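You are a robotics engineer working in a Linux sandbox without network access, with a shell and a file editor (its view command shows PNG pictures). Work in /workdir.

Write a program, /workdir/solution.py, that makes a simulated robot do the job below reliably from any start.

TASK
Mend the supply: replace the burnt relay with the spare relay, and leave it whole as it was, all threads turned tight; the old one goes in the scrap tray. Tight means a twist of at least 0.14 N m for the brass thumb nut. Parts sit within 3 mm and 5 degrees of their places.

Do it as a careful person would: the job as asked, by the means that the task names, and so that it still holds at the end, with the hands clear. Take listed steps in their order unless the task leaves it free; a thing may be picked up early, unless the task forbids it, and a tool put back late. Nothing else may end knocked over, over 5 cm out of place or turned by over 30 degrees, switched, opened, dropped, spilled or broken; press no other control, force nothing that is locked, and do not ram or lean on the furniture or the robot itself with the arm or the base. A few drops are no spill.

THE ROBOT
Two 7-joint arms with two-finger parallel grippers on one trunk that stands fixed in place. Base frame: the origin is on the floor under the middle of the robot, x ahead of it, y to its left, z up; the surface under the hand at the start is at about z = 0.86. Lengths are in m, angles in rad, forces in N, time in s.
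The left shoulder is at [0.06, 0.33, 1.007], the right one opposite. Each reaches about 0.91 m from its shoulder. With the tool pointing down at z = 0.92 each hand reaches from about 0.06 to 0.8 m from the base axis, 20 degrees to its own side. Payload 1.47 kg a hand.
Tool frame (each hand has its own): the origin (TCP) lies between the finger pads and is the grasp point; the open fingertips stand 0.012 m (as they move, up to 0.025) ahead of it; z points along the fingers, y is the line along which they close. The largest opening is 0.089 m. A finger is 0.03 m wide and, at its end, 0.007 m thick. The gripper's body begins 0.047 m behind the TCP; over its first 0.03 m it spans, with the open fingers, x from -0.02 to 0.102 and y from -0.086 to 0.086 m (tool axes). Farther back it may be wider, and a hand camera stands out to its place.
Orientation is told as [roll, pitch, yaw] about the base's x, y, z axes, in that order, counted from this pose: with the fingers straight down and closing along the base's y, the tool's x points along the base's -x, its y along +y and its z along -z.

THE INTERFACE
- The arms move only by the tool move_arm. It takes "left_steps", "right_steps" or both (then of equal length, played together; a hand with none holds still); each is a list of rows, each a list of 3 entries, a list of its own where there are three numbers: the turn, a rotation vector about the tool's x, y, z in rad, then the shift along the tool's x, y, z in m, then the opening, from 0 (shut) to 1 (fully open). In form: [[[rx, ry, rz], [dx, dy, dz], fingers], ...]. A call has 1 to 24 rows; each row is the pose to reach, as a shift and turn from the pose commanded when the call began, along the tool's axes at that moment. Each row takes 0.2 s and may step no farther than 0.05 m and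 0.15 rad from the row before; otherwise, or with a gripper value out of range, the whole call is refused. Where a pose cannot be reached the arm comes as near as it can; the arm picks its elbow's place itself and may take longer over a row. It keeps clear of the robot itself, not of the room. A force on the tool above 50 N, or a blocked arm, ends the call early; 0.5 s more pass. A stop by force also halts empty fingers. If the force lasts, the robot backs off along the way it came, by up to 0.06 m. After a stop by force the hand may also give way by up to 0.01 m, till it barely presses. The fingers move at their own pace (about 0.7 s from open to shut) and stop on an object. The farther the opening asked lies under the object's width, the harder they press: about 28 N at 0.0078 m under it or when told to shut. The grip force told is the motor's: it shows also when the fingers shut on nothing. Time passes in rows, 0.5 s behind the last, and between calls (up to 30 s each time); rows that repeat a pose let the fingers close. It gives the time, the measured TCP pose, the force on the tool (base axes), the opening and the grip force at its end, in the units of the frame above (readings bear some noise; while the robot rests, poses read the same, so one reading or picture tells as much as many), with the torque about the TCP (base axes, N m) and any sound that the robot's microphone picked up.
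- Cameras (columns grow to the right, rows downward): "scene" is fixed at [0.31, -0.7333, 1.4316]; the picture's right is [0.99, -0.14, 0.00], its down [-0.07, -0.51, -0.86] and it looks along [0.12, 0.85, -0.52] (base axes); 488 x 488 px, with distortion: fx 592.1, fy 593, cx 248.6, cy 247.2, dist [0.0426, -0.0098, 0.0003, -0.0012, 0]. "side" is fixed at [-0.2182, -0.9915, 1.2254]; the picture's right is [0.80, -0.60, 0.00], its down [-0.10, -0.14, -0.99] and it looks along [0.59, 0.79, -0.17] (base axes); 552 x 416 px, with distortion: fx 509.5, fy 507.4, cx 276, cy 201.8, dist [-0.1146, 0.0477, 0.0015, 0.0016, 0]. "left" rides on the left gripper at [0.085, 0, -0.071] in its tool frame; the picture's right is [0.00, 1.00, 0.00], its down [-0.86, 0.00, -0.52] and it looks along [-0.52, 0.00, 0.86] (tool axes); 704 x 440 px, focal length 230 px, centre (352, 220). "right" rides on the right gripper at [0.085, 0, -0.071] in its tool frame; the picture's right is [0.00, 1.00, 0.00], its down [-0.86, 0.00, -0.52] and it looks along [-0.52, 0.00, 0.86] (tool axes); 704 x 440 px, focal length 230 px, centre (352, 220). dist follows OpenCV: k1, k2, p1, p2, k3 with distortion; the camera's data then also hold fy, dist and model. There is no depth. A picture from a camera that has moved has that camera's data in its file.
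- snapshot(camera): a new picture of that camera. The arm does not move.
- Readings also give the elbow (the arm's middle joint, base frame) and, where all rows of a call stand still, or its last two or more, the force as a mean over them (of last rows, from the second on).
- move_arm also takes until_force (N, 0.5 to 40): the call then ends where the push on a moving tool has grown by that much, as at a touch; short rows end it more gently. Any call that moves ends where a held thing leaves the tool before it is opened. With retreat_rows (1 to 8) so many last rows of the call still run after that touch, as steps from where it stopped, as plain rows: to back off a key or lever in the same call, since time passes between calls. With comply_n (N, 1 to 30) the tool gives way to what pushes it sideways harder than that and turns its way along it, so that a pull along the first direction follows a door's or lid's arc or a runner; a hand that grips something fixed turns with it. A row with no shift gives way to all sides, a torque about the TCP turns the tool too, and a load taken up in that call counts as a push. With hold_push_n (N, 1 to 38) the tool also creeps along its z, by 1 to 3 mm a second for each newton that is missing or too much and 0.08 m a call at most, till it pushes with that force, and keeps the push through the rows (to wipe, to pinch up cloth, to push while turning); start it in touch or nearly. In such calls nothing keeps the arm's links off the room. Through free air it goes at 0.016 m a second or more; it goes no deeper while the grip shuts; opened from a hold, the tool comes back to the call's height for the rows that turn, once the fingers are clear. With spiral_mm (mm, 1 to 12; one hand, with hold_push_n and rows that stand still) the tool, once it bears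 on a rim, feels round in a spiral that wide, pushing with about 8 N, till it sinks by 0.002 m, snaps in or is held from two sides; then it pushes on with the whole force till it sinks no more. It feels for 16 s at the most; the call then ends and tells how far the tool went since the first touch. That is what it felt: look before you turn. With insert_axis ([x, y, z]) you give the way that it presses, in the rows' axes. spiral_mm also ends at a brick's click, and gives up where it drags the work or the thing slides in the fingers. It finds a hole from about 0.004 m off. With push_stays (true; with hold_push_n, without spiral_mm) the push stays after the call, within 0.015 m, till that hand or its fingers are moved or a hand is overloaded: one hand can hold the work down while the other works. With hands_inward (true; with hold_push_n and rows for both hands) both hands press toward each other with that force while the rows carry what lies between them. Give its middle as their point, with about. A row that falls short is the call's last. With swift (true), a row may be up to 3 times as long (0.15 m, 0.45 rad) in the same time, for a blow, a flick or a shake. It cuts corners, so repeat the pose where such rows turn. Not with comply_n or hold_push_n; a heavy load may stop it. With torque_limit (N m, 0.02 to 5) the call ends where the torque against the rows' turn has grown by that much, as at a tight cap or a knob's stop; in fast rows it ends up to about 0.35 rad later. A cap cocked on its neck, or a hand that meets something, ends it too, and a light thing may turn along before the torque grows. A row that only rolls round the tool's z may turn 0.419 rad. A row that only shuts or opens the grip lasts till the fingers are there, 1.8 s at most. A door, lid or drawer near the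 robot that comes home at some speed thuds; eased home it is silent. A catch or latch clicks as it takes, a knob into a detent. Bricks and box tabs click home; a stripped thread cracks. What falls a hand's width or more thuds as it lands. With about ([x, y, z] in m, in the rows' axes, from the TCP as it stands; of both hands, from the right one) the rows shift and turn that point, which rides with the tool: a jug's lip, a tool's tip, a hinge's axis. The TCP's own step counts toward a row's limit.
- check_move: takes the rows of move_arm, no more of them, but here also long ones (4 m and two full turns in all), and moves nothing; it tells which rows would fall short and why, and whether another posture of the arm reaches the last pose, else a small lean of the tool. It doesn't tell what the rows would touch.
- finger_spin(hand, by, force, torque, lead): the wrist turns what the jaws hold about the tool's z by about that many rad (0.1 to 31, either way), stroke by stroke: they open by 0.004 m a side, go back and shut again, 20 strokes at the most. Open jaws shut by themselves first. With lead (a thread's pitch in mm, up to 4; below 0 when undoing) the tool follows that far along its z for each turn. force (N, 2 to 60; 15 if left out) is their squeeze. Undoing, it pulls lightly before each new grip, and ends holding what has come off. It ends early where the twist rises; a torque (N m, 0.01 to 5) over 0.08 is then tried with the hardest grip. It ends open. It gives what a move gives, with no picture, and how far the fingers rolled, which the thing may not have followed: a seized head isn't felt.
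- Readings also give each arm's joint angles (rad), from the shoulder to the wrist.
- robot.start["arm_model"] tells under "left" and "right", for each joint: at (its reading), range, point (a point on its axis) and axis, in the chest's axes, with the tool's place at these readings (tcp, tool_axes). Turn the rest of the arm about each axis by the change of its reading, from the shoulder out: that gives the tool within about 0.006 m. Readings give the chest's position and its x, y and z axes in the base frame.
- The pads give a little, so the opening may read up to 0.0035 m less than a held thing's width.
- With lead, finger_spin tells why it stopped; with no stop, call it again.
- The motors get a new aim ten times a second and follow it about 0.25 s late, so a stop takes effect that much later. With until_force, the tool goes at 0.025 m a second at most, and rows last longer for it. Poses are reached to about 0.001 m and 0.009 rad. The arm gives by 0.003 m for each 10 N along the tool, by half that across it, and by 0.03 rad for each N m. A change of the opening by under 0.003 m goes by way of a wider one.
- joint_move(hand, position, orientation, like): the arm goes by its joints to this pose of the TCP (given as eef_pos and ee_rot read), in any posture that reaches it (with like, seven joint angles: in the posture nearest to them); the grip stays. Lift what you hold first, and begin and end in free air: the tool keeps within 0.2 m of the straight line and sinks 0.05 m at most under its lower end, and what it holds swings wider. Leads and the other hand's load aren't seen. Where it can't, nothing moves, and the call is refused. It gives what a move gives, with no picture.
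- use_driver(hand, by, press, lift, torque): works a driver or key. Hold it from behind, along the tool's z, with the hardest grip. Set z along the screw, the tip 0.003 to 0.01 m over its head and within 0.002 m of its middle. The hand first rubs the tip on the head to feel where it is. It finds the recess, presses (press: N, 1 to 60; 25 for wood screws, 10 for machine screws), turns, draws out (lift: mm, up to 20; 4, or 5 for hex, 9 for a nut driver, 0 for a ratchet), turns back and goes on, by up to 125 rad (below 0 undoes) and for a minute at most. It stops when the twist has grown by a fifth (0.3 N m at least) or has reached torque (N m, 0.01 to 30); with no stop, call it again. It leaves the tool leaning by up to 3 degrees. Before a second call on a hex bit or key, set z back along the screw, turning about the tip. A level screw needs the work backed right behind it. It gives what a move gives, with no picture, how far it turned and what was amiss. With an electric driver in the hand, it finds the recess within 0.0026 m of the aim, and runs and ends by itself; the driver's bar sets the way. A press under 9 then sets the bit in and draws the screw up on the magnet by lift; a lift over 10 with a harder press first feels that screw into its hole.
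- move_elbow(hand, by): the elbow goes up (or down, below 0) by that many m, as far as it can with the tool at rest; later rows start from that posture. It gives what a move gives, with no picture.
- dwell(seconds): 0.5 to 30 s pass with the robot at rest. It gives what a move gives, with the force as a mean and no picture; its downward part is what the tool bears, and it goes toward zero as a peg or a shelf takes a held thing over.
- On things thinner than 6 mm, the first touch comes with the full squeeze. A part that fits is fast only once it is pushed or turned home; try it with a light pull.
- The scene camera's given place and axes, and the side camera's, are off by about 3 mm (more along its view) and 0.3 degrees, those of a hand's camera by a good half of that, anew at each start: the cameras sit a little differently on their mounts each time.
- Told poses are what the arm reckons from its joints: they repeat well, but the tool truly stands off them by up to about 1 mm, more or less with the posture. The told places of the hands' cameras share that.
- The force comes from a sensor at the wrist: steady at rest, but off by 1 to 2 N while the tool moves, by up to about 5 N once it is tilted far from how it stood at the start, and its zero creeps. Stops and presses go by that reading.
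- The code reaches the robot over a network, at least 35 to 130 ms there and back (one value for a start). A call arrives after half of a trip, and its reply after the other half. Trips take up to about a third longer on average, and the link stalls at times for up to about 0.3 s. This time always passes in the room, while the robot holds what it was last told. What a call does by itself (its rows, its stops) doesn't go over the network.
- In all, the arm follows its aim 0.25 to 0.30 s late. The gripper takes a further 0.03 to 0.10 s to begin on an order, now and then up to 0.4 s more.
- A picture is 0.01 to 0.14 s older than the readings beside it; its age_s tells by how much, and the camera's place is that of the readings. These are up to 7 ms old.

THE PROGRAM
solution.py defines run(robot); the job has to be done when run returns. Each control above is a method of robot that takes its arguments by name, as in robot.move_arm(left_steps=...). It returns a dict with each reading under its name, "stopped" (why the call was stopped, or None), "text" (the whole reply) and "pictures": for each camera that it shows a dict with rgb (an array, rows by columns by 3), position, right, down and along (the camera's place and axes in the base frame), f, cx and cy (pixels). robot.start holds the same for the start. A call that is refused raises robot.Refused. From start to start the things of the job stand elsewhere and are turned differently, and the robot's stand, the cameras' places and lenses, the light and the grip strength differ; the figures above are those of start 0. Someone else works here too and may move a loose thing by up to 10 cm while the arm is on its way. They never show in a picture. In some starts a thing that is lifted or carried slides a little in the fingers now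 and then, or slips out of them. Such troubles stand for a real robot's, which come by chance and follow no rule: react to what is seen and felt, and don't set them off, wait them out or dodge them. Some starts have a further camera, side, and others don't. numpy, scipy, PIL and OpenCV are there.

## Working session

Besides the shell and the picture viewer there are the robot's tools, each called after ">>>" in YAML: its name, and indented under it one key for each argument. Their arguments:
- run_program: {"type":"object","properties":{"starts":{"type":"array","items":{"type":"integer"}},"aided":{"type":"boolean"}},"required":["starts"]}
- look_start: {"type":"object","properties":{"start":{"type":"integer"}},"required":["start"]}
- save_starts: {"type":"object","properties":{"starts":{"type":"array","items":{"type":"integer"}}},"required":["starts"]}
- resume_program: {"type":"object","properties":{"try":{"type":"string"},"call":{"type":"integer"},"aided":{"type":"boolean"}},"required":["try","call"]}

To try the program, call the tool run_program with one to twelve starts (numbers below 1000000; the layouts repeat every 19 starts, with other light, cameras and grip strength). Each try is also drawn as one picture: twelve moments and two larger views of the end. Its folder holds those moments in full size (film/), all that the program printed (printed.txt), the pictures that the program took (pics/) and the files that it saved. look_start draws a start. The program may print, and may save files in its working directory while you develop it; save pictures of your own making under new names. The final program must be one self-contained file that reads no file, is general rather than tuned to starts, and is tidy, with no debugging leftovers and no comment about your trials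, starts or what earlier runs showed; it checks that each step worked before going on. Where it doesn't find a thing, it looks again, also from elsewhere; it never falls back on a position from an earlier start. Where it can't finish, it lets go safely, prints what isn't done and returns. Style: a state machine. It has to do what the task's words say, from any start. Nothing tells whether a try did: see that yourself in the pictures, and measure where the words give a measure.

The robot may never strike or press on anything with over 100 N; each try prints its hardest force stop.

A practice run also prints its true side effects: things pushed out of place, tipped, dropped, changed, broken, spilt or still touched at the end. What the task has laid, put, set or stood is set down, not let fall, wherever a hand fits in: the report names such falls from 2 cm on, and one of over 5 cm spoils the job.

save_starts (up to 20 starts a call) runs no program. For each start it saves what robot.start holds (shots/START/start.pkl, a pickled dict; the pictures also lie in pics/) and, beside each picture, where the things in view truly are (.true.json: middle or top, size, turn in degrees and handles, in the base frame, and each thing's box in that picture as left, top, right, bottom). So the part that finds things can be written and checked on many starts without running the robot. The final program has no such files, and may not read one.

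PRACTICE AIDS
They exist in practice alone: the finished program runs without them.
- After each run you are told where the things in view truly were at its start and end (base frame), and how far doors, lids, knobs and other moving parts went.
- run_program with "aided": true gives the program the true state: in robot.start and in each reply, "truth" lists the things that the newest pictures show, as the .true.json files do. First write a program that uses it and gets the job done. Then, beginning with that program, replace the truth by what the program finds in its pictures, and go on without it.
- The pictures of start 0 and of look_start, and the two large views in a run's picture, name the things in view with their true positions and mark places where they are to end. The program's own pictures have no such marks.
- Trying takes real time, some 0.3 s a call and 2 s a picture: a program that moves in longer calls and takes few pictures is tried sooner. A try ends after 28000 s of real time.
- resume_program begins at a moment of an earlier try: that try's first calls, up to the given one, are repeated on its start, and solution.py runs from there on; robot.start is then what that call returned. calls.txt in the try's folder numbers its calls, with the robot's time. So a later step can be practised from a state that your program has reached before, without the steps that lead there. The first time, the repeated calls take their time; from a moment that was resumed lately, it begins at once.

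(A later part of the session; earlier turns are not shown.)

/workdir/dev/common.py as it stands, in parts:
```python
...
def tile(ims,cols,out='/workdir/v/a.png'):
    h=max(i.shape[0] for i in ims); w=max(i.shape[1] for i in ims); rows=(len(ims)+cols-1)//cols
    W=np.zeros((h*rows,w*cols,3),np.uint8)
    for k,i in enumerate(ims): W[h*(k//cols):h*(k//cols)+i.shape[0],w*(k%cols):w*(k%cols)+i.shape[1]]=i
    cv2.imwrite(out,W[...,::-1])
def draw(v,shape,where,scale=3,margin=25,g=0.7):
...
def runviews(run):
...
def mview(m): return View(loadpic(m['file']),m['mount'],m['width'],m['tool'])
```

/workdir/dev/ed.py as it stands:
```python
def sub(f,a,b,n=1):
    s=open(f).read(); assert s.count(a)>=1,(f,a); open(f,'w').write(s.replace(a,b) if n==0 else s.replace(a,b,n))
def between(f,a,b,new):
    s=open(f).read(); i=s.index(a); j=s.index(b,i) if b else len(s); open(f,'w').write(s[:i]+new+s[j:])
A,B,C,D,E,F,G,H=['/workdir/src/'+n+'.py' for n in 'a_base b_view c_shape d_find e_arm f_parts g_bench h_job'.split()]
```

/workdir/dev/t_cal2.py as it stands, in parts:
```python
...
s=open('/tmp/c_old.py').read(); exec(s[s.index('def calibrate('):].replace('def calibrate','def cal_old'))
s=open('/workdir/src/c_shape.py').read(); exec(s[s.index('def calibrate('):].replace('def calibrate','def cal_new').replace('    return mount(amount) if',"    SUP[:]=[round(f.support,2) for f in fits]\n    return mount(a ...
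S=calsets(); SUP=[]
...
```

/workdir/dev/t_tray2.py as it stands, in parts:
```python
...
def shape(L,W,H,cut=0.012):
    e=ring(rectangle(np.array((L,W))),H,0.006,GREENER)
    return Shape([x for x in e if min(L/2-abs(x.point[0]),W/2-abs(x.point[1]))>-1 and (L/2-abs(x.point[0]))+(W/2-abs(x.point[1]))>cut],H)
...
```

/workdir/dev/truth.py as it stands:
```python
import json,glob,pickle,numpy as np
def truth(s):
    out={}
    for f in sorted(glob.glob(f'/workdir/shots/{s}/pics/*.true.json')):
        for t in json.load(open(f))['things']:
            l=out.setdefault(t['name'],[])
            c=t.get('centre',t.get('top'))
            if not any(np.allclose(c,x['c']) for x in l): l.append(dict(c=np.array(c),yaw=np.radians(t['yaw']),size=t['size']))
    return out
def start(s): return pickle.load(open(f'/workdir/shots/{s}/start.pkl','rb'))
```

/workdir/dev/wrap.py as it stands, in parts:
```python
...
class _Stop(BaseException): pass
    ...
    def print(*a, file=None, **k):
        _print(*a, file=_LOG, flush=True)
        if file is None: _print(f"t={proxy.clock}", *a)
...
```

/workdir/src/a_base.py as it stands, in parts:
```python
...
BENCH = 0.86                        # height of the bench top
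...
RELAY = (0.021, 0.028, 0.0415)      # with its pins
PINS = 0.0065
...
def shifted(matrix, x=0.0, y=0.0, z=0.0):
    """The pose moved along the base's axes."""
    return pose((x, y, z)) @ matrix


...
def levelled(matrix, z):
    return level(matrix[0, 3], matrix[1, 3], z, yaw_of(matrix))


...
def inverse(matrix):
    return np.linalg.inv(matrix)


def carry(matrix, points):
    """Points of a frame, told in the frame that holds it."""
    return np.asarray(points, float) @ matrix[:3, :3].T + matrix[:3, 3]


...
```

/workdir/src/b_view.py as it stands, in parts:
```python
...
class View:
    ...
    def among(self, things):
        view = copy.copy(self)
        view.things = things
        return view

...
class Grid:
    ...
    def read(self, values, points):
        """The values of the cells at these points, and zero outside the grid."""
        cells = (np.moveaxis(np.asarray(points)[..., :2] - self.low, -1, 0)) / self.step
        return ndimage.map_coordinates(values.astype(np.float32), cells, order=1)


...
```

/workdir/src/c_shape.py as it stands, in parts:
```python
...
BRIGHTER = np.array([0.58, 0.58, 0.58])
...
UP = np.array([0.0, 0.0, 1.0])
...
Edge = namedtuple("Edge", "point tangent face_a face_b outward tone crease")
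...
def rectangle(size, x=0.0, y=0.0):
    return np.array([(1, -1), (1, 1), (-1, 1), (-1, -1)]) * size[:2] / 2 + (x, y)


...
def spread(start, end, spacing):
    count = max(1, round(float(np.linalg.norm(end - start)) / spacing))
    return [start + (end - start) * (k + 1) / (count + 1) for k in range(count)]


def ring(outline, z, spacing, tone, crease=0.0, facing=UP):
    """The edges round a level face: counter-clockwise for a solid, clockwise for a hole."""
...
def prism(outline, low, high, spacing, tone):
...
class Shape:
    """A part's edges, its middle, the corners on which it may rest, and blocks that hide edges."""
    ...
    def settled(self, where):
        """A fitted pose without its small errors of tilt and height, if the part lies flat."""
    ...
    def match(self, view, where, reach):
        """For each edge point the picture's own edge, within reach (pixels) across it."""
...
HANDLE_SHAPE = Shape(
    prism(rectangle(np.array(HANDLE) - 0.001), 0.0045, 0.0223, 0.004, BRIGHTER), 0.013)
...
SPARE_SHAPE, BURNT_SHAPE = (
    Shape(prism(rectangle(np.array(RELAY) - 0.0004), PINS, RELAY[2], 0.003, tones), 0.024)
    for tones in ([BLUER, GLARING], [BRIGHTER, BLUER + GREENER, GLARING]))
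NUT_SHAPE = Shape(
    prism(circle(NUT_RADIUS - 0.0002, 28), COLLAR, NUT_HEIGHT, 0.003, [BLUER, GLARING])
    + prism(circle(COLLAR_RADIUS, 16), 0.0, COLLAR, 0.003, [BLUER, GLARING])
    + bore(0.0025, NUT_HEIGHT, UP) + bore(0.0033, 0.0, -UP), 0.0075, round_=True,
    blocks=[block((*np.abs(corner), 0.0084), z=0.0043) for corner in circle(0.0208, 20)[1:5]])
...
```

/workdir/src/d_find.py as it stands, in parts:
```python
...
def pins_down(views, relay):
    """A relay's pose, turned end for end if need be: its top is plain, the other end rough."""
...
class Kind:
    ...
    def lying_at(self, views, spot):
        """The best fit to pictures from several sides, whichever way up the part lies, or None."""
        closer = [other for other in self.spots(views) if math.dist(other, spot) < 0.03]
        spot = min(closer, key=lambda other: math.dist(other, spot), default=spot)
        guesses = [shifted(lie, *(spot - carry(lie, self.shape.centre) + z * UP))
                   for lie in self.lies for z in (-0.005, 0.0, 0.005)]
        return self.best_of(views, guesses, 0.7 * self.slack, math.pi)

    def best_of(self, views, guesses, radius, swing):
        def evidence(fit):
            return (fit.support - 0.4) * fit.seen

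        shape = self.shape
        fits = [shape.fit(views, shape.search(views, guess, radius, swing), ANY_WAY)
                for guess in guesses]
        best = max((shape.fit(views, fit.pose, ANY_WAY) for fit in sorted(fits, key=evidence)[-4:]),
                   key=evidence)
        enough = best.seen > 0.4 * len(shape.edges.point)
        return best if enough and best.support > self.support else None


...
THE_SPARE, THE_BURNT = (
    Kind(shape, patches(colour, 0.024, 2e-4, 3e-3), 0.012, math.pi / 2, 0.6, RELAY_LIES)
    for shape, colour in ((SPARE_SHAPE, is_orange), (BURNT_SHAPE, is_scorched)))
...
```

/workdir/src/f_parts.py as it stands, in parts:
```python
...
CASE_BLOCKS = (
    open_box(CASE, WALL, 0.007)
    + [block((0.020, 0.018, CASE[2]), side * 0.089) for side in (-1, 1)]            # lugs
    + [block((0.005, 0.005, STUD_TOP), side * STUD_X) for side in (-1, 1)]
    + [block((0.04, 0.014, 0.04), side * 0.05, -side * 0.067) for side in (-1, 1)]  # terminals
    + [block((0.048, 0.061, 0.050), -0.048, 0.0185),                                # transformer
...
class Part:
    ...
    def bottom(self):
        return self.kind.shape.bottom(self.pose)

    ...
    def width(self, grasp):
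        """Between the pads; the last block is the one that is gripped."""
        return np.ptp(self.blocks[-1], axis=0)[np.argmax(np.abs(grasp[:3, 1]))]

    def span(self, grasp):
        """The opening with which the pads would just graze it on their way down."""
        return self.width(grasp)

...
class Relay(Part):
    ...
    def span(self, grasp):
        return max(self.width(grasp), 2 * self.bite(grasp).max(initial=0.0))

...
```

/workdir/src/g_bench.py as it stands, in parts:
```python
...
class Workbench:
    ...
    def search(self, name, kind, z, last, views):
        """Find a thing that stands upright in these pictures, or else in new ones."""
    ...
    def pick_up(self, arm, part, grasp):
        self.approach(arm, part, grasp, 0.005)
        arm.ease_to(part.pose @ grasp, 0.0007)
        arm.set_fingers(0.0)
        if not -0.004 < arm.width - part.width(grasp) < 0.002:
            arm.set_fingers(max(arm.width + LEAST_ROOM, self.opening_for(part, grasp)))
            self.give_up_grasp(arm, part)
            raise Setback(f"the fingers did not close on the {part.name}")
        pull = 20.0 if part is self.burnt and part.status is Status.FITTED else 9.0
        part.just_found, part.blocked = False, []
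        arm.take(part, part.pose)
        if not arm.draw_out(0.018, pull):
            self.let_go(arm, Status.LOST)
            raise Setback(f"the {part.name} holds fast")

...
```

```bash
cd /workdir; cat src/c_shape.py | sed -n '1,80p;106,262p'; sed -n 200,206p src/d_find.py; ls dev
```

```text
# ---------------------------------------------------------------- edge models

# How the colour changes from a part's edge outward.  An edge may have up to three such tones.
BRIGHTER = np.array([0.58, 0.58, 0.58])
BLUER = np.array([-0.65, -0.15, 0.80])
WARMER = np.array([0.85, 0.10, -0.50])
LESS_BLUE = np.array([0.45, 0.00, -0.90])
GREENER = np.array([-0.40, 0.80, 0.40])
GLARING = -0.6 * BRIGHTER
UP = np.array([0.0, 0.0, 1.0])

# A point on an edge: its tangent, the normals of the two faces that meet there, the way
# out of the part, the change of colour that way, and its weight where both faces show.
Edge = namedtuple("Edge", "point tangent face_a face_b outward tone crease")
# A pose, the share of its edges that the picture bears out, how many edge points are in
# sight, and how far the place may be off in its least certain level direction.
Fit = namedtuple("Fit", "pose support seen doubt")


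def contrast(change, tones):
    """How well changes of colour agree with the ones that are looked for."""
    return (change[..., None, :] * tones).sum(-1).max(-1)


def rectangle(size, x=0.0, y=0.0):
    return np.array([(1, -1), (1, 1), (-1, 1), (-1, -1)]) * size[:2] / 2 + (x, y)


def circle(radius, count):
    angles = np.arange(count) * 2 * math.pi / count
    return radius * np.stack([np.cos(angles), np.sin(angles)], -1)


def spread(start, end, spacing):
    count = max(1, round(float(np.linalg.norm(end - start)) / spacing))
    return [start + (end - start) * (k + 1) / (count + 1) for k in range(count)]


def ring(outline, z, spacing, tone, crease=0.0, facing=UP):
    """The edges round a level face: counter-clockwise for a solid, clockwise for a hole."""
    outline = raised(outline, z)
    edges = []
    for start, end in zip(outline, np.roll(outline, -1, 0)):
        tangent = (end - start) / np.linalg.norm(end - start)
        side = np.cross(tangent, UP)
        edges += [Edge(point, tangent, facing, side, side, tone, crease)
                  for point in spread(start, end, spacing)]
    return edges


def bore(radius, z, facing):
    """The rim of a dark round hole."""
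    rim = ring(circle(radius, 12)[::-1], z, 1.0, -BRIGHTER, 1.5, facing)
    return [edge._replace(face_b=facing) for edge in rim]


def prism(outline, low, high, spacing, tone):
    edges = ring(outline, high, spacing, tone) + ring(outline, low, spacing, tone, facing=-UP)
    sides = [edge.outward for edge in ring(outline, low, 1.0, tone)]
    for k, corner in enumerate(outline):
        edges += [Edge(point, UP, sides[k - 1], sides[k], sides[k - 1] + sides[k], tone, 0.0)
                  for point in spread(np.append(corner, low), np.append(corner, high), spacing)]
    return edges


class Shape:
    """A part's edges, its middle, the corners on which it may rest, and blocks that hide edges."""

    def __init__(self, edges, height, corners=None, blocks=None, round_=False):
        edges = [edge._replace(tone=np.resize(edge.tone, (3, 3))) for edge in edges]
        self.edges = Edge(*map(np.array, zip(*edges)))
        self.centre = np.array([0.0, 0.0, height])
        self.corners = np.vstack([self.edges.point, np.zeros(3)]) if corners is None else corners
        self.blocks, self.round = blocks, round_
        self.radius = float(np.linalg.norm(self.edges.point - self.centre, axis=1).max())

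    def bottom(self, where):
        return float(carry(where, self.corners)[:, 2].min())

    def outline(self, view, where):
        """The edges in sight: points, pixels, outward normals, tones and weights."""
        edges = self.edges
        eye = carry(inverse(where), view.camera[:3, 3])
        front_a, front_b = ((face * (eye - edges.point)).sum(1) > 0
                            for face in (edges.face_a, edges.face_b))
        weight = np.where(front_a & front_b, edges.crease, 1.0 * (front_a | front_b))
        if self.blocks:     # a mere outline does not show in front of the part's own body either
            enter = entries(edges.point, eye, self.blocks)
            weight[(enter > np.where(edges.crease > 0, 0.0, -np.inf)).any(0)] = 0
        weight[view.hides(carry(where, edges.point))] = 0
        pixels, ahead, outside = (view.project(carry(where, edges.point + 1e-4 * step))
                                  for step in (0, edges.tangent, edges.outward))
        normals = (ahead - pixels)[:, ::-1] * (1, -1)
        normals *= np.sign((normals * (outside - pixels)).sum(1))[:, None]
        normals /= np.linalg.norm(normals, axis=1)[:, None] + 1e-12
        keep = (weight > 0) & view.sees(pixels) & view.sees(pixels + 1.5 * normals)
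        return edges.point[keep], pixels[keep], normals[keep], edges.tone[keep], weight[keep]

    def match(self, view, where, reach):
        """For each edge point the picture's own edge, within reach (pixels) across it."""
        points, pixels, normals, tones, weight = self.outline(view, where)
        steps = np.arange(-reach - 1.0, reach + 1.01, 0.5)
        across = pixels[:, None] + steps[:, None] * normals[:, None]
        along = (normals[:, ::-1] * (1, -1))[:, None]
        colours = sum(sample(view.rgb, across + k * along) for k in (-0.8, 0, 0.8)) / 3
        slope = contrast(colours[:, 2:] - colours[:, :-2], tones[:, None])
        slope /= colours.mean((1, 2))[:, None] + 0.25
        before, middle, after = slope[:, :-2], slope[:, 1:-1], slope[:, 2:]
        peaks = np.where((middle >= before) & (middle > after), middle, 0.0)
        best = np.argmax(peaks * np.exp(-0.5 * (steps[2:-2] / reach) ** 2), 1)
        before, middle, after, strength = (values[np.arange(len(best)), best]
                                           for values in (before, middle, after, peaks))
        fine = (after - before) / np.maximum(2 * middle - before - after, 1e-6) / 4
        offset = steps[2:-2][best] + np.clip(fine, -0.5, 0.5)
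        trust = np.clip((strength - 0.015) / 0.03, 0, 1)
        return points, pixels + offset[:, None] * normals, normals, weight, trust, offset

    def judge(self, views, where):
        borne, seen, firmness = 0.0, 1e-9, np.zeros((2, 2))
        for view in views:
            points, _, normals, weight, trust, offset = self.match(view, where, 2.5)
            good = weight * trust * np.clip(2 - np.abs(offset) / 0.8, 0, 1)
            points = carry(where, points)
            gain = np.stack([((view.project(points + step) - view.project(points)) * normals).sum(1)
                             for step in 1e-3 * np.eye(3)[:2]], -1) / 1e-3
            borne, seen = borne + good.sum(), seen + weight.sum()
            firmness += gain.T @ (gain * good[:, None])
        doubt = 1 / math.sqrt(max(np.linalg.eigvalsh(firmness)[0], 1.0))
        return Fit(where, borne / seen, seen, doubt)

    def misfit(self, view, matches, where):
        """The weighted distances (pixels) of the model's edges from their matches."""
        points, found, normals, weight, trust, _ = matches
        error = ((view.project(carry(where, points)) - found) * normals).sum(1)
        return np.sqrt(weight * trust * 0.5 * np.log1p(error * error / 0.5)) * np.sign(error)

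    def fit(self, views, where, play):
        """Refine a pose.  play is how far it may be off, along and about the base's axes."""
        change = np.zeros(6)

        def changed(amount):
            return self.moved(where, *(amount * play).reshape(2, 3))

        def residuals(amount):
            trial = changed(amount)
            misfits = [self.misfit(view, match, trial) for view, match in zip(views, matches)]
            return np.concatenate(misfits + [amount])

        for reach in (3.0, 2.0, 1.5):
            matches = [self.match(view, changed(change), reach) for view in views]
            change = least_squares(residuals, change, method="lm", max_nfev=60).x
        return self.judge(views, changed(change))

    def search(self, views, where, radius, swing):
        """The best pose on a grid of level shifts (up to radius) and turns (up to swing)."""
        step = 1.3 * min(view.pixel_size(where[:3, 3]) for view in views)
        line = np.arange(-round(radius / step), round(radius / step) + 1) * step
        shifts = np.array([(x, y, 0) for x, y in product(line, line)
                           if math.hypot(x, y) <= radius + step])
        turns = math.ceil(swing / min(0.12, 1.3 * step / self.radius))
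        if self.round and tilt_of(where) < 0.1:
            swing = turns = 0
        best = (-np.inf, where)
        for turn in np.linspace(-swing, swing, 2 * turns + 1):
            turned, score, seen = self.moved(where, 0, turn * UP), 0.0, 5.0
            for view in views:
                points, _, normals, tones, weight = self.outline(view, turned)
                pixels = view.project(carry(turned, points) + shifts[:, None])
                score += np.tanh(contrast(view.slope(pixels, normals), tones) / 0.08) @ weight
                seen += weight.sum()
            k = int(np.argmax(score))
            if score[k] / seen > best[0]:
                best = (score[k] / seen, shifted(turned, *shifts[k]))
        return best[1]


SLOTS = [rectangle(np.array([0.003, 0.028]), side * x, y)
         for side in (-1, 1) for x in (0.02, 0.03, 0.04, 0.05) for y in (-0.036, 0.036)]
COVER_SHAPE = Shape(
    [edge for slot in SLOTS for edge in ring(slot[::-1], COVER[2], 0.0056, -BRIGHTER, 0.3)],
    COVER[2], corners(*block(COVER)), [block(np.add(HANDLE, 0.002), z=COVER[2])])
HANDLE_SHAPE = Shape(
    prism(rectangle(np.array(HANDLE) - 0.001), 0.0045, 0.0223, 0.004, BRIGHTER), 0.013)
CASE_SHAPE = Shape(
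    ring(rectangle(np.array(CASE)), CASE[2], 0.005, WARMER, 0.2)
    + ring(rectangle(np.array(CASE) - 2 * WALL)[::-1], CASE[2], 0.007, LESS_BLUE, 0.7), CASE[2])
SPARE_SHAPE, BURNT_SHAPE = (
    Shape(prism(rectangle(np.array(RELAY) - 0.0004), PINS, RELAY[2], 0.003, tones), 0.024)
    for tones in ([BLUER, GLARING], [BRIGHTER, BLUER + GREENER, GLARING]))
NUT_SHAPE = Shape(
    prism(circle(NUT_RADIUS - 0.0002, 28), COLLAR, NUT_HEIGHT, 0.003, [BLUER, GLARING])
    + prism(circle(COLLAR_RADIUS, 16), 0.0, COLLAR, 0.003, [BLUER, GLARING])
    + bore(0.0025, NUT_HEIGHT, UP) + bore(0.0033, 0.0, -UP), 0.0075, round_=True,
    blocks=[block((*np.abs(corner), 0.0084), z=0.0043) for corner in circle(0.0208, 20)[1:5]])
TRAY_SHAPE = Shape(     # its rim, but for the rounded corners
    [edge for edge in ring(rectangle(np.array(TRAY)), TRAY[2], 0.006, GREENER)
     if np.abs(edge.point[:2]).sum() < (TRAY[0] + TRAY[1]) / 2 - 0.012], TRAY[2])

# How far a pose may be off, along and about the base's axes.
ON_A_LEVEL = (0.01, 0.01, 1e-6, 1e-6, 1e-6, 0.2)
NEARLY_LEVEL = (0.01, 0.01, 0.003, 0.01, 0.01, 0.2)
ANY_WAY = (0.01, 0.01, 0.01, 0.2, 0.2, 0.2)


def calibrate(shape, views, where):
    """Where a hand's camera truly sits, from pictures of one part at several turns; or None."""
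    play = np.array([0.003] * 3 + [0.006] * 3 + [0.01, 0.01, 0.003, 0.003, 0.05])

    def mount(amount):
        return pose(*(amount * play)[:6].reshape(2, 3))

    def apparent(view, amount):
        """Where the part seems to stand as long as the camera's told place is believed."""
        x, y, *turn = (amount * play)[6:]
        return view.camera @ inverse(view.camera @ mount(amount)) @ where @ pose((x, y, 0), turn)

    def residuals(amount):
        return np.concatenate([shape.misfit(view, match, apparent(view, amount))
                               for view, match in matches] + [amount])

    def first_fit(view):
        guesses = (shape.search([view], shifted(where, z=z), 0.015, 0.06)
                   for z in np.linspace(-0.006, 0.006, 5))
        return max((shape.fit([view], guess, ANY_WAY) for guess in guesses),
                   key=lambda fit: fit.support)

    fits, amount = [first_fit(view) for view in views], np.zeros(len(play))
    for _ in range(3):
        matches = [(view, shape.match(view, fit.pose, 1.5))
                   for view, fit in zip(views, fits) if fit.support > 0.65 and fit.seen > 50]
        if len(matches) < 3:
            return None
        amount = least_squares(residuals, amount, method="lm").x
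        fits = [shape.judge([view], apparent(view, amount)) for view in views]
    return mount(amount) if np.abs(amount[:6]).max() < 4 else None
    Kind(shape, patches(colour, 0.024, 2e-4, 3e-3), 0.012, math.pi / 2, 0.6, RELAY_LIES)
    for shape, colour in ((SPARE_SHAPE, is_orange), (BURNT_SHAPE, is_scorched)))
A_NUT = Kind(NUT_SHAPE, patches(is_brass, 0.0075, 5e-5, 1.2e-3), 0.01, 0.0, 0.5, NUT_LIES)


def by_slots(views, cover):
    """The cover's fit from its handle's pose, which tells little of the roll about the handle."""
calsets.py
common.py
coverset.py
drop.sh
e1.py
e10.py
e11.py
e2.py
e3.py
e4.py
e5.py
e6.py
e7.py
e8.py
e9.py
ed.py
h_data.py
h_drop.py
h_lean.py
h_plug.py
lg.sh
m0.npy
mapsets.py
mont.py
nutset.py
ortho.py
plib.py
rect.py
t_cal.py
t_cal2.py
t_caught.py
t_cover.py
t_hue.py
t_incase.py
t_lie.py
t_look.py
t_map.py
t_map2.py
t_plan.py
t_plug.py
t_slides.py
t_slip.py
t_survey.py
t_tray.py
t_tray2.py
truth.py
wrap.py
x_plug.py
```

```bash
cd /workdir; cat dev/t_lie.py; sed -n 1,106p src/b_view.py | grep -n "def \|class " ; grep -n "def among" -A22 src/b_view.py; grep -c "examine spare\|examine burnt" runs/*/log.txt | grep -v ":0"| tr '\n' ' '
```

```text
exec(open('/workdir/dev/nutset.py').read())
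for _f in sorted(glob.glob('/workdir/src/[e-f]_*.py')): exec(compile(open(_f).read(),_f,'exec'))
KINDS={'nut':(A_NUT,'brass thumb nut'),'bur':(THE_BURNT,'burnt relay'),'spa':(THE_SPARE,'spare relay'),'cov':(THE_HANDLE,'supply cover')}
def sets(runs,tags):
    for d in sorted(glob.glob('/workdir/runs/*')):
        run=os.path.basename(d)
        if not any(run.startswith(r) for r in runs): continue
        ms=runviews(run)
        for ln in open(d+'/log.txt'):
            if not ln.startswith('### LIES'): continue
            tag=ln.split()[2]; c=eval(ln.split(None,3)[3])
            if tag[:3] not in tags: continue
            drop=[m for m in ms if m['state']=='DROP '+tag]; close=[m for m in ms if m['state']=='CLOSE '+tag]
            if len(close)<3: continue
            close=[m for m in close if m['mount'] is not None][:4 if run>'022' else 3]
            S=levelled(close[-1]['supply'],BENCH)
            things=[(S,CASE_BLOCKS)]+([(shifted(S,z=CASE[2]),Cover().blocks)] if tag[:3]=='nut' else [])
            yield run,tag,c,[mview(m) for m in drop],[mview(m).among(things) for m in close]
if __name__=='__main__':
    ims=[]
    for run,tag,c,drop,close in sets(sys.argv[1].split(','),sys.argv[2].split(',')):
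        kind=KINDS[tag[:3]][0]; t0=time.time(); sp=kind.spots(drop); c0=np.array(c[0])
        ds=[round(1000*math.dist(p,c0)) for p in sp]
        spot=min(sp,key=lambda p:math.dist(p,c0)) if sp and min(ds)<25 else c0+0.003
        d2=[round(1000*math.dist(p,c0)) for p in kind.spots(close)]
        sup=kind.support; kind.support=0; f=kind.lying_at(close,spot); kind.support=sup
        if f is None: print(run,tag,c,'NONE'); continue
        cen=carry(f.pose,kind.shape.centre); tilt=math.degrees(math.acos(f.pose[2,2]))
        print(f"{run[1:3]}_{run[9:]:3}{tag:6} true tilt {c[2]:3} z {c0[2]} spots {ds[:4]} {d2[:3]} -> tilt {tilt:.0f} err {np.round(1000*(cen-c0),1)} bottom {kind.shape.bottom(f.pose):.4f} s={f.support:.2f} n={f.seen:.0f} {time.time()-t0:.1f}s")
        ims+=[label(cv2.resize(draw(v,kind.shape,f.pose,4,8),(170,170)),f"{run[9:]} {tag}") for v in close]
    tile(ims[:54],9 if len(close)==3 else 8)
4:class View:
7:    def __init__(self, picture, mount=None, opening=None, tool=None):
23:    def _mask_gripper(self, opening):
35:    def mask(self, points):
41:    def without(self, points):
48:    def among(self, things):
53:    def hides(self, points):
60:    def _bench_colour(self, rgb):
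69:    def project(self, points):
85:    def sees(self, pixels):
91:    def slope(self, pixels, directions):
98:    def from_above(self, grid, z):
103:    def pixel_size(self, point):
48:    def among(self, things):
49-        view = copy.copy(self)
50-        view.things = things
51-        return view
52-
53-    def hides(self, points):
54-        hidden = np.zeros(len(points), bool)
55-        for where, blocks in self.things:
56-            eye, *local = carry(inverse(where), np.vstack([self.camera[:3, 3], points]))
57-            hidden |= (entries(np.array(local), eye, blocks) > 0).any(0)
58-        return hidden
59-
60-    def _bench_colour(self, rgb):
61-        """The commonest bright colour where the bench should be."""
62-        pixels = self.project(raised(Grid((0.35, -0.5), (0.75, 0.35), 0.006).points, BENCH))
63-        pixels = pixels[self.sees(pixels)]
64-        colours = sample(rgb, pixels) if len(pixels) > 300 else rgb[self.clear > 0]
65-        brightness = colours.sum(1)
66-        colours = colours[brightness >= 0.6 * np.percentile(brightness, 85)]
67-        return np.maximum(np.median(colours, 0), 0.05).astype(np.float32)
68-
69-    def project(self, points):
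70-        """Pixels of points; those behind the camera come to lie far outside the picture."""
runs/023_start11/log.txt:1 runs/023_start14/log.txt:1 runs/023_start5/log.txt:1 runs/027_start20/log.txt:4 runs/031_start34/log.txt:4 runs/033_start17/log.txt:5 runs/033_start18/log.txt:10 runs/033_start19/log.txt:7 runs/033_start23/log.txt:2 runs/033_start24/log.txt:5 runs/033_start30/log.txt:2 runs/033_start31/log.txt:2 runs/033_start33/log.txt:4 runs/034_start44/log.txt:1 runs/035_start61/log.txt:1 runs/036_start60/log.txt:1 runs/036_start64/log.txt:1 runs/036_start68/log.txt:1 runs/037_start73/log.txt:1 runs/037_start79/log.txt:5 runs/039_start73/log.txt:4 runs/040_start67/log.txt:5 runs/040_start89/log.txt:5 runs/041_start89/log.txt:2 runs/043_start90/log.txt:4 runs/043_start91/log.txt:4 runs/043_start92/log.txt:15 runs/043_start93/log.txt:4 runs/043_start94/log.txt:4 runs/043_start95/log.txt:8 runs/043_start96/log.txt:7 runs/043_start97/log.txt:2 
```

```bash
cd /workdir; cat > dev/t_relay.py <<'E'
exec(open('/workdir/dev/common.py').read())
for _f in sorted(glob.glob('/workdir/src/[e-f]_*.py')): exec(compile(open(_f).read(),_f,'exec'))
import re
def relaysets(which):
    out=[]; seen={}
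    for d in sorted(glob.glob('/workdir/runs/0[2-9]*')):
        run=os.path.basename(d)
        if run<'027': continue
        L=open(d+'/log.txt').read().split('\n')
        if not any('examine '+which in l for l in L): continue
        ms={m['call']:m for m in runviews(run)}; calls=[]
        for l in L:
            m=re.match(r"\s+(\d+) t=\S+ SNAP",l)
            if m: calls.append(int(m.group(1)))
            if l.startswith('    examine '+which) and all(c in ms for c in calls[-4:]):
                v=[ms[c] for c in calls[-4:]]; spot=np.array([float(x) for x in re.search(r"\[(.*?)\]",l).group(1).split()])
                t=v[-1]['truth'].get(which+' relay')
                if not t: continue
                key=(run[4:],tuple(t[0][0]),math.dist(spot,t[0][0])<0.035)
                seen[key]=seen.get(key,0)+1
                if seen[key]<=(1 if key[2] else 3): out.append((run,spot,t[0],v,key[2]))
    return out
def load(v):
    S=levelled(v[-1]['supply'],BENCH); things=[(S,CASE_BLOCKS)]
    return [mview(m).among(things) for m in v],S
def evaluate(job):
    which,(run,spot,t,v,real)=job
    kind=THE_SPARE if which=='spare' else THE_BURNT
    views,S=load(v); t0=time.time(); sup=kind.support; kind.support=0; f=kind.lying_at(views,spot); kind.support=sup
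    if f is None: return f"{run[1:3]}_{run[9:]:3} real={real} NONE",None
    w=kind.shape.settled(pins_down(views,f.pose)); c=carry(w,(0,0,0.02075)); tilt=math.degrees(math.acos(np.clip(w[2,2],-1,1)))
    loc=carry(inverse(S),t[0]); inc=(np.abs(loc[:2])<(0.1,0.06)).all(); err=1000*math.dist(c,t[0])
    bad=real and (err>2.5 or abs(tilt-t[2])>5)
    return f"{run[1:3]}_{run[9:]:3} {'case' if inc else '    '} {'' if real else 'FALSE'} z {t[0][2]} tilt {t[2]}/{tilt:.0f} err {err:.1f} s={f.support:.2f} n={f.seen:.0f} {time.time()-t0:.0f}s {'BAD' if bad else ''}",([cv2.resize(draw(x,kind.shape,f.pose,4,8),(170,170)) for x in views] if bad else None)
if __name__=='__main__':
    from multiprocessing import Pool
    if len(sys.argv)>2 and sys.argv[2]: exec(open(sys.argv[2]).read())
    sets=[(sys.argv[1],s) for s in relaysets(sys.argv[1])]
    if len(sys.argv)>3: sets=[s for s in sets if re.search(sys.argv[3],s[1][0])]
    ims=[]
    with Pool(2) as p:
        for txt,im in p.imap(evaluate,sets): print(txt,flush=True); ims+=im or []
    if ims: tile(ims[:48],8)
E
export OMP_NUM_THREADS=1 OPENBLAS_NUM_THREADS=1; time python3 dev/t_relay.py spare
```

```text
27_20  case  z 0.891 tilt 0/0 err 1.3 s=0.92 n=215 39s 
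27_20        z 0.874 tilt 90/90 err 1.6 s=0.90 n=224 31s 
27_20        z 0.874 tilt 90/90 err 0.5 s=0.82 n=224 31s 
27_20        z 0.881 tilt 0/0 err 1.1 s=0.90 n=224 34s 
31_34        z 0.874 tilt 90/90 err 1.2 s=0.89 n=224 32s 
31_34        z 0.874 tilt 90/90 err 2.0 s=0.82 n=224 33s 
31_34        z 0.881 tilt 0/0 err 1.7 s=0.90 n=224 36s 
31_34  case  z 0.895 tilt 3/0 err 1.9 s=0.89 n=224 43s 
33_17  case  z 0.884 tilt 90/170 err 8.6 s=0.67 n=166 34s BAD
33_17        z 0.874 tilt 90/90 err 0.6 s=0.78 n=224 31s 
33_17        z 0.874 tilt 90/90 err 0.5 s=0.79 n=224 32s 
33_17        z 0.881 tilt 0/0 err 0.7 s=0.88 n=224 36s 
33_18        z 0.87 tilt 90/90 err 0.7 s=0.86 n=224 31s 
33_18        z 0.87 tilt 90/90 err 0.4 s=0.92 n=224 30s 
33_18        z 0.87 tilt 90/90 err 0.3 s=0.78 n=224 31s 
33_18        z 0.873 tilt 90/90 err 2.7 s=0.98 n=224 31s BAD
33_18        z 0.87 tilt 90/90 err 0.7 s=0.78 n=224 32s 
33_18       FALSE z 0.881 tilt 0/90 err 238.8 s=0.38 n=206 33s 
33_18       FALSE z 0.881 tilt 0/94 err 241.1 s=0.43 n=197 36s 
33_18       FALSE z 0.881 tilt 0/154 err 229.1 s=0.20 n=220 41s 
33_18        z 0.881 tilt 0/0 err 0.8 s=0.91 n=224 38s 
33_19        z 0.875 tilt 86/90 err 1.3 s=0.82 n=224 35s 
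33_19        z 0.874 tilt 90/90 err 0.5 s=0.80 n=224 33s 
33_19        z 0.874 tilt 90/90 err 0.4 s=0.80 n=224 33s 
33_19        z 0.874 tilt 90/90 err 0.5 s=0.80 n=224 34s 
33_19        z 0.881 tilt 0/0 err 0.6 s=0.90 n=224 38s 
33_19  case  z 0.895 tilt 3/0 err 1.2 s=0.97 n=224 44s 
33_24        z 0.87 tilt 90/90 err 0.6 s=0.89 n=224 32s 
33_24        z 0.874 tilt 90/90 err 1.0 s=0.80 n=224 34s 
33_24        z 0.874 tilt 90/90 err 1.0 s=0.83 n=224 31s 
33_24        z 0.881 tilt 0/0 err 1.3 s=0.87 n=224 36s 
33_30        z 0.881 tilt 0/0 err 0.9 s=0.91 n=204 42s 
Still running in the background as job /tmp/bash_jobs.1000/01e87c49f47b (pid 12040).
```

```bash
sleep 60; tail -n +33 /tmp/bash_jobs.1000/01e87c49f47b/stdout
```

```text
33_31        z 0.884 tilt 0/0 err 1.2 s=0.93 n=224 37s 
33_33  case  z 0.891 tilt 0/0 err 0.7 s=0.92 n=222 48s 
34_44        z 0.881 tilt 0/0 err 1.2 s=0.90 n=224 39s 
35_61        z 0.881 tilt 0/0 err 0.7 s=0.92 n=224 38s 
36_60        z 0.881 tilt 0/0 err 0.7 s=0.90 n=224 40s 
36_64        z 0.881 tilt 0/0 err 0.9 s=0.92 n=224 39s 
36_68        z 0.881 tilt 0/0 err 0.4 s=0.88 n=172 31s 
37_73  case  z 0.895 tilt 3/0 err 0.8 s=0.95 n=224 44s 
37_79  case  z 0.888 tilt 180/180 err 1.2 s=0.93 n=121 34s 
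39_73  case FALSE z 0.89 tilt 90/149 err 76.0 s=0.37 n=163 62s 
39_73  case  z 0.89 tilt 90/90 err 0.5 s=0.99 n=224 41s 
39_73        z 0.87 tilt 90/90 err 0.7 s=0.80 n=215 31s 
39_73        z 0.881 tilt 0/0 err 0.6 s=0.91 n=175 29s 
40_67  case  z 0.891 tilt 0/85 err 12.1 s=0.61 n=202 44s BAD
40_67        z 0.873 tilt 90/90 err 2.8 s=0.97 n=224 33s BAD
40_67        z 0.87 tilt 90/90 err 0.7 s=0.85 n=224 33s 
40_67        z 0.881 tilt 0/0 err 0.7 s=0.93 n=224 37s 
40_89  case  z 0.884 tilt 90/90 err 0.8 s=0.95 n=200 35s 
41_89        z 0.874 tilt 90/90 err 0.6 s=0.85 n=212 30s 
41_89        z 0.881 tilt 0/0 err 0.6 s=0.91 n=205 32s 
43_90  case  z 0.891 tilt 180/180 err 1.5 s=0.89 n=195 42s 
43_90        z 0.881 tilt 180/180 err 1.2 s=0.85 n=224 33s 
43_90        z 0.87 tilt 90/90 err 1.0 s=0.88 n=224 32s 
43_91  case  z 0.88 tilt 90/96 err 6.2 s=0.67 n=198 36s BAD
43_91  case  z 0.88 tilt 90/90 err 6.6 s=0.68 n=199 36s BAD
43_91  case  z 0.88 tilt 90/62 err 4.7 s=0.61 n=186 36s BAD
43_91  case  z 0.88 tilt 90/91 err 11.1 s=0.67 n=155 35s BAD
43_92  case  z 0.88 tilt 90/104 err 5.8 s=0.73 n=184 31s BAD
43_92  case  z 0.88 tilt 90/110 err 6.4 s=0.64 n=178 31s BAD
43_92  case  z 0.88 tilt 89/31 err 5.8 s=0.57 n=153 30s BAD
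43_92  case FALSE z 0.88 tilt 89/147 err 104.2 s=0.46 n=205 39s 
43_92  case FALSE z 0.88 tilt 89/131 err 123.2 s=0.47 n=145 27s 
43_92  real=False NONE
43_93  case  z 0.92 tilt 90/90 err 0.6 s=0.89 n=215 51s 
43_93        z 0.87 tilt 90/90 err 0.4 s=0.88 n=224 31s 
43_93        z 0.881 tilt 0/0 err 0.8 s=0.92 n=224 44s 
43_94        z 0.881 tilt 0/0 err 0.9 s=0.91 n=224 41s 
```

```bash
cd /workdir; kill -- -$(cat /tmp/bash_jobs.1000/01e87c49f47b/pid); cat > /tmp/v1.py <<'E'
import inspect
W=float(os.environ.get('CW',1))
_src=open('/workdir/src/c_shape.py').read()
i=_src.index('    def outline'); j=_src.index('    def match')
body=_src[i:j].replace("edges.tone[keep]","np.where((front_a & front_b)[:, None, None], np.array([BRIGHTER,-BRIGHTER,-BRIGHTER]), edges.tone)[keep]")
import textwrap; exec(textwrap.dedent(body))
Shape.outline=outline
for sh in (SPARE_SHAPE,BURNT_SHAPE): sh.edges.crease[:]=W
E
sed -i "s/if re.search(sys.argv\[3\],s\[1\]\[0\])\]/if re.search(sys.argv[3],s[1][0]) and (os.environ.get('ALL') or (np.abs(carry(inverse(s[1][3][-1]['supply']),s[1][2][0])[:2])<(0.1,0.06)).all())]/" dev/t_relay.py
export OMP_NUM_THREADS=1 OPENBLAS_NUM_THREADS=1; time CW=1 python3 dev/t_relay.py spare /tmp/v1.py '33_start17|40_start67|43_start9[126]'
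```

```text
33_17  case  z 0.884 tilt 90/90 err 0.7 s=0.86 n=244 58s 
40_67  case  z 0.891 tilt 0/90 err 12.6 s=0.67 n=288 74s BAD
43_91  case  z 0.88 tilt 90/90 err 1.9 s=0.71 n=286 53s 
43_91  case  z 0.88 tilt 90/100 err 4.7 s=0.67 n=288 54s BAD
43_91  case  z 0.88 tilt 90/90 err 6.2 s=0.85 n=274 61s BAD
43_91  case  z 0.88 tilt 90/144 err 16.8 s=0.55 n=269 63s BAD
43_92  case  z 0.88 tilt 90/91 err 5.9 s=0.61 n=282 53s BAD
43_92  case  z 0.88 tilt 90/90 err 5.7 s=0.83 n=262 54s BAD
43_92  case  z 0.88 tilt 89/149 err 13.5 s=0.55 n=233 54s BAD
43_92  case FALSE z 0.88 tilt 89/90 err 107.5 s=0.47 n=273 68s 
43_92  case FALSE z 0.88 tilt 89/58 err 120.0 s=0.44 n=202 50s 
43_92  case FALSE z 0.88 tilt 89/58 err 151.5 s=0.56 n=46 28s 
43_96  case  z 0.884 tilt 90/90 err 6.3 s=0.94 n=265 66s BAD
43_96  case  z 0.884 tilt 90/149 err 26.2 s=0.52 n=331 80s BAD
43_96  case  z 0.884 tilt 90/90 err 0.5 s=0.89 n=256 73s 
real	7m49.705s
user	14m34.935s
sys	0m1.203s
```

View /workdir/v/a.png

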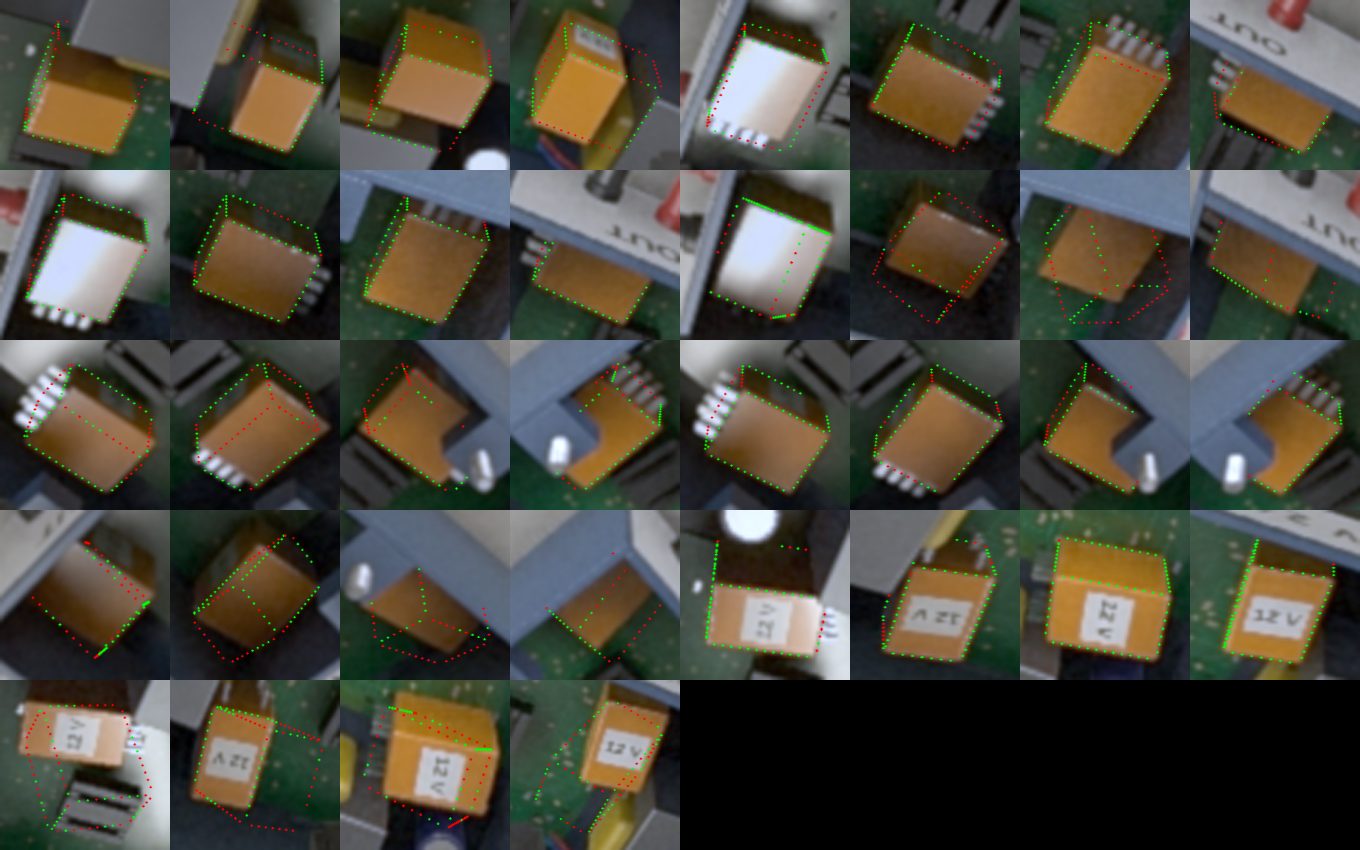

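```bash
cd /workdir; cat > /tmp/e5.py <<'E'
exec(open('/workdir/dev/ed.py').read())
sub(C,'''GLARING = -0.6 * BRIGHTER
''','''GLARING = -0.6 * BRIGHTER
EITHER_SHADE = np.resize([BRIGHTER, -BRIGHTER], (3, 3))
''')
between(C,'def prism(','class Shape','''def prism(outline, low, high, spacing, tone, crease=0.0):
    edges = ring(outline, high, spacing, tone, crease)
    edges += ring(outline, low, spacing, tone, crease, -UP)
    sides = [edge.outward for edge in ring(outline, low, 1.0, tone)]
    for k, corner in enumerate(outline):
        edges += [Edge(point, UP, sides[k - 1], sides[k], sides[k - 1] + sides[k], tone, crease)
                  for point in spread(np.append(corner, low), np.append(corner, high), spacing)]
    return edges


''')
sub(C,'''    """A part's edges, its middle, the corners on which it may rest, and blocks that hide edges."""

    def __init__(self, edges, height, corners=None, blocks=None, round_=False):''','''    """A part's edges, its middle, the corners on which it may rest, and blocks that hide edges.

    The creases of a shaded one show only because its faces catch the light differently.
    """

    def __init__(self, edges, height, corners=None, blocks=None, round_=False, shaded=False):''')
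sub(C,"self.blocks, self.round = blocks, round_","self.blocks, self.round, self.shaded = blocks, round_, shaded")
sub(C,'''        if self.blocks:     # a mere''','''        tones = np.where((front_a & front_b & self.shaded)[:, None, None], EITHER_SHADE, edges.tone)
        if self.blocks:     # a mere''')
sub(C,"normals[keep], edges.tone[keep]","normals[keep], tones[keep]")
sub(C,'''    Shape(prism(rectangle(np.array(RELAY) - 0.0004), PINS, RELAY[2], 0.003, tones), 0.024)
''','''    Shape(prism(rectangle(np.array(RELAY) - 0.0004), PINS, RELAY[2], 0.003, tones, 0.7), 0.024,
          shaded=True)
''')
sub(D,'''        """The best fit to pictures from several sides, whichever way up the part lies, or None."""
''','''        """The best fit to pictures from several sides, whichever way up the part lies, or None.

        The spot is often too high, since the top of a part shows its colour best.
        """
''')
between(D,"        guesses = [shifted(lie","    def best_of",'''        guesses = [shifted(lie, *(spot - carry(lie, self.shape.centre) + z * UP))
                   for lie in self.lies for z in np.arange(0.005, -self.shape.radius * 0.7, -0.005)]
        lowest = min(BENCH - 0.004, *(self.shape.bottom(guess) for guess in guesses[:1]))
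        guesses = [guess for guess in guesses if self.shape.bottom(guess) >= lowest]
        return self.best_of(views, guesses, 0.7 * self.slack, math.pi)

''')
sub(G,"if not -0.004 < arm.width - part.width(grasp) < 0.002:","if not part.width(grasp) - 0.004 < arm.width < part.span(grasp) + 0.002:")
E
python3 /tmp/e5.py; python3 -c "
exec(open('dev/common.py').read())
print(SPARE_SHAPE.radius,NUT_SHAPE.radius,HANDLE_SHAPE.radius)"
```

```text
0.023587403947870143 0.012059344751620793 0.031101487102709414
```

```bash
cd /workdir; cat > /tmp/e6.py <<'E'
exec(open('/workdir/dev/ed.py').read())
between(D,"        guesses = [shifted(lie","    def best_of",'''        heights = max(spot[2], BENCH + 0.008) - np.arange(-0.005, 0.7 * self.shape.radius, 0.005)
        guesses = [shifted(lie, *((*spot[:2], z) - carry(lie, self.shape.centre)))
                   for lie in self.lies for z in heights]
        guesses = [guess for guess in guesses if self.shape.bottom(guess) > BENCH - 0.006]
        return self.best_of(views, guesses, 0.7 * self.slack, math.pi)

''')
E
python3 /tmp/e6.py; cat > /tmp/q.py <<'E'
exec(open('/workdir/dev/t_relay.py').read())
import cProfile,pstats
s=[s for s in relaysets('spare') if '43_start91' in s[0]][0]
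cProfile.run("print(evaluate(('spare',s))[0])",'/tmp/prof'); pstats.Stats('/tmp/prof').sort_stats('tottime').print_stats(6)
E
sed -i "s/^if __name__=='__main__':/if __name__=='__main__' and len(sys.argv)>1:/" dev/t_relay.py; OMP_NUM_THREADS=1 python3 /tmp/q.py | cut -c1-150; sed -n 69,105p src/b_view.py
```

```text
43_91  case  z 0.88 tilt 90/90 err 0.6 s=0.80 n=256 73s 
Thu Dec 24 05:51:31 2026    /tmp/prof

         17160063 function calls (17155469 primitive calls) in 73.360 seconds

   Ordered by: internal time
   List reduced from 391 to 6 due to restriction <6>

   ncalls  tottime  percall  cumtime  percall filename:lineno(function)
   453892   23.806    0.000   23.806    0.000 {method 'reduce' of 'numpy.ufunc' objects}
    73152    8.754    0.000    8.754    0.000 /workdir/src/b_view.py:95(<genexpr>)
   229096    8.306    0.000   14.042    0.000 /workdir/src/b_view.py:69(project)
    25472    8.263    0.000   28.835    0.001 /workdir/src/c_shape.py:22(contrast)
   572691    3.996    0.000    4.074    0.000 /workdir/src/a_base.py:83(carry)
       64    3.355    0.052   66.218    1.035 /workdir/src/c_shape.py:186(search)


    def project(self, points):
        """Pixels of points; those behind the camera come to lie far outside the picture."""
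        local = carry(inverse(self.camera), points)
        ahead = local[..., 2:] > 1e-3
        plane = np.where(ahead, local[..., :2] / np.where(ahead, local[..., 2:], 1.0), 9.0)
        plane = np.clip(plane, -9.0, 9.0)
        if self.distortion is not None:
            k1, k2, p1, p2, k3 = self.distortion
            x, y = plane[..., 0], plane[..., 1]
            r2 = x * x + y * y
            gain = 1 + r2 * (k1 + r2 * (k2 + r2 * k3))
            bent = np.stack([x * gain + 2 * p1 * x * y + p2 * (r2 + 2 * x * x),
                             y * gain + 2 * p2 * x * y + p1 * (r2 + 2 * y * y)], -1)
            plane = np.where(r2[..., None] < 1.0, bent, 9.0)
        return plane * self.focal + self.centre

    def sees(self, pixels):
        rows, columns = self.clear.shape
        u, v = np.round(pixels[..., 0]).astype(int), np.round(pixels[..., 1]).astype(int)
        inside = (u >= 2) & (u < columns - 2) & (v >= 2) & (v < rows - 2)
        return inside & (self.clear[np.clip(v, 0, rows - 1), np.clip(u, 0, columns - 1)] > 0)

    def slope(self, pixels, directions):
        """How fast the colour changes at these pixels, in these directions."""
        last = np.array(self.clear.shape[::-1]) - 1
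        u, v = np.moveaxis(np.clip(np.round(pixels), 0, last).astype(int), -1, 0)
        change = sum(self.slopes[k][v, u] * directions[..., k, None] for k in (0, 1))
        return change * self.clear[v, u, None]

    def from_above(self, grid, z):
        """The picture laid onto a level plane, and where on it the picture holds."""
        pixels = self.project(raised(grid.points, z)).astype(np.float32)
        return cv2.remap(self.rgb, pixels, None, cv2.INTER_LINEAR), self.sees(pixels)

    def pixel_size(self, point):
        return float(np.linalg.norm(point - self.camera[:3, 3]) / self.focal[0])
```

```bash
cd /workdir; cat > /tmp/e7.py <<'E'
exec(open('/workdir/dev/ed.py').read())
sub(C,"    return (change[..., None, :] * tones).sum(-1).max(-1)","    return np.max([np.einsum(\"...c,...c\", change, tones[..., k, :]) for k in range(3)], axis=0)")
E
python3 /tmp/e7.py; export OMP_NUM_THREADS=1 OPENBLAS_NUM_THREADS=1; time python3 dev/t_relay.py spare '' '33_start17|37_start79|40_start67|43_start9[0-7]'
```

```text
33_17  case  z 0.884 tilt 90/90 err 0.7 s=0.86 n=220 45s 
37_79  case  z 0.888 tilt 180/180 err 1.3 s=0.94 n=133 42s 
40_67  case  z 0.891 tilt 0/0 err 1.1 s=0.94 n=293 59s 
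43_90  case  z 0.891 tilt 180/180 err 1.3 s=0.89 n=226 54s 
43_91  case  z 0.88 tilt 90/90 err 0.6 s=0.80 n=256 48s 
43_91  case  z 0.88 tilt 90/90 err 0.7 s=0.84 n=244 48s 
43_91  case  z 0.88 tilt 90/90 err 6.3 s=0.85 n=248 53s BAD
43_91  case  z 0.88 tilt 90/90 err 6.3 s=0.84 n=222 53s BAD
43_92  case  z 0.88 tilt 90/90 err 0.9 s=0.76 n=249 47s 
43_92  case  z 0.88 tilt 90/90 err 5.7 s=0.82 n=235 46s BAD
43_92  case  z 0.88 tilt 89/91 err 6.6 s=0.92 n=157 53s BAD
43_92  case FALSE z 0.88 tilt 89/116 err 105.5 s=0.45 n=272 60s 
43_92  case FALSE z 0.88 tilt 89/86 err 123.1 s=0.47 n=128 24s 
43_92  case FALSE z 0.88 tilt 89/83 err 142.8 s=0.28 n=147 4s 
43_93  case  z 0.92 tilt 90/90 err 0.5 s=0.87 n=281 61s 
43_94  case  z 0.909 tilt 90/90 err 0.4 s=0.95 n=259 58s 
43_95  case  z 0.88 tilt 90/90 err 0.8 s=0.87 n=247 36s 
43_96  case  z 0.884 tilt 90/90 err 1.6 s=0.94 n=240 46s 
43_96  case  z 0.884 tilt 90/149 err 8.5 s=0.60 n=260 60s BAD
43_96  case  z 0.884 tilt 90/90 err 0.5 s=0.88 n=237 55s 
43_97  case  z 0.898 tilt 20/20 err 0.7 s=0.91 n=302 61s 
real	8m51.072s
user	16m47.974s
sys	0m1.131s
```

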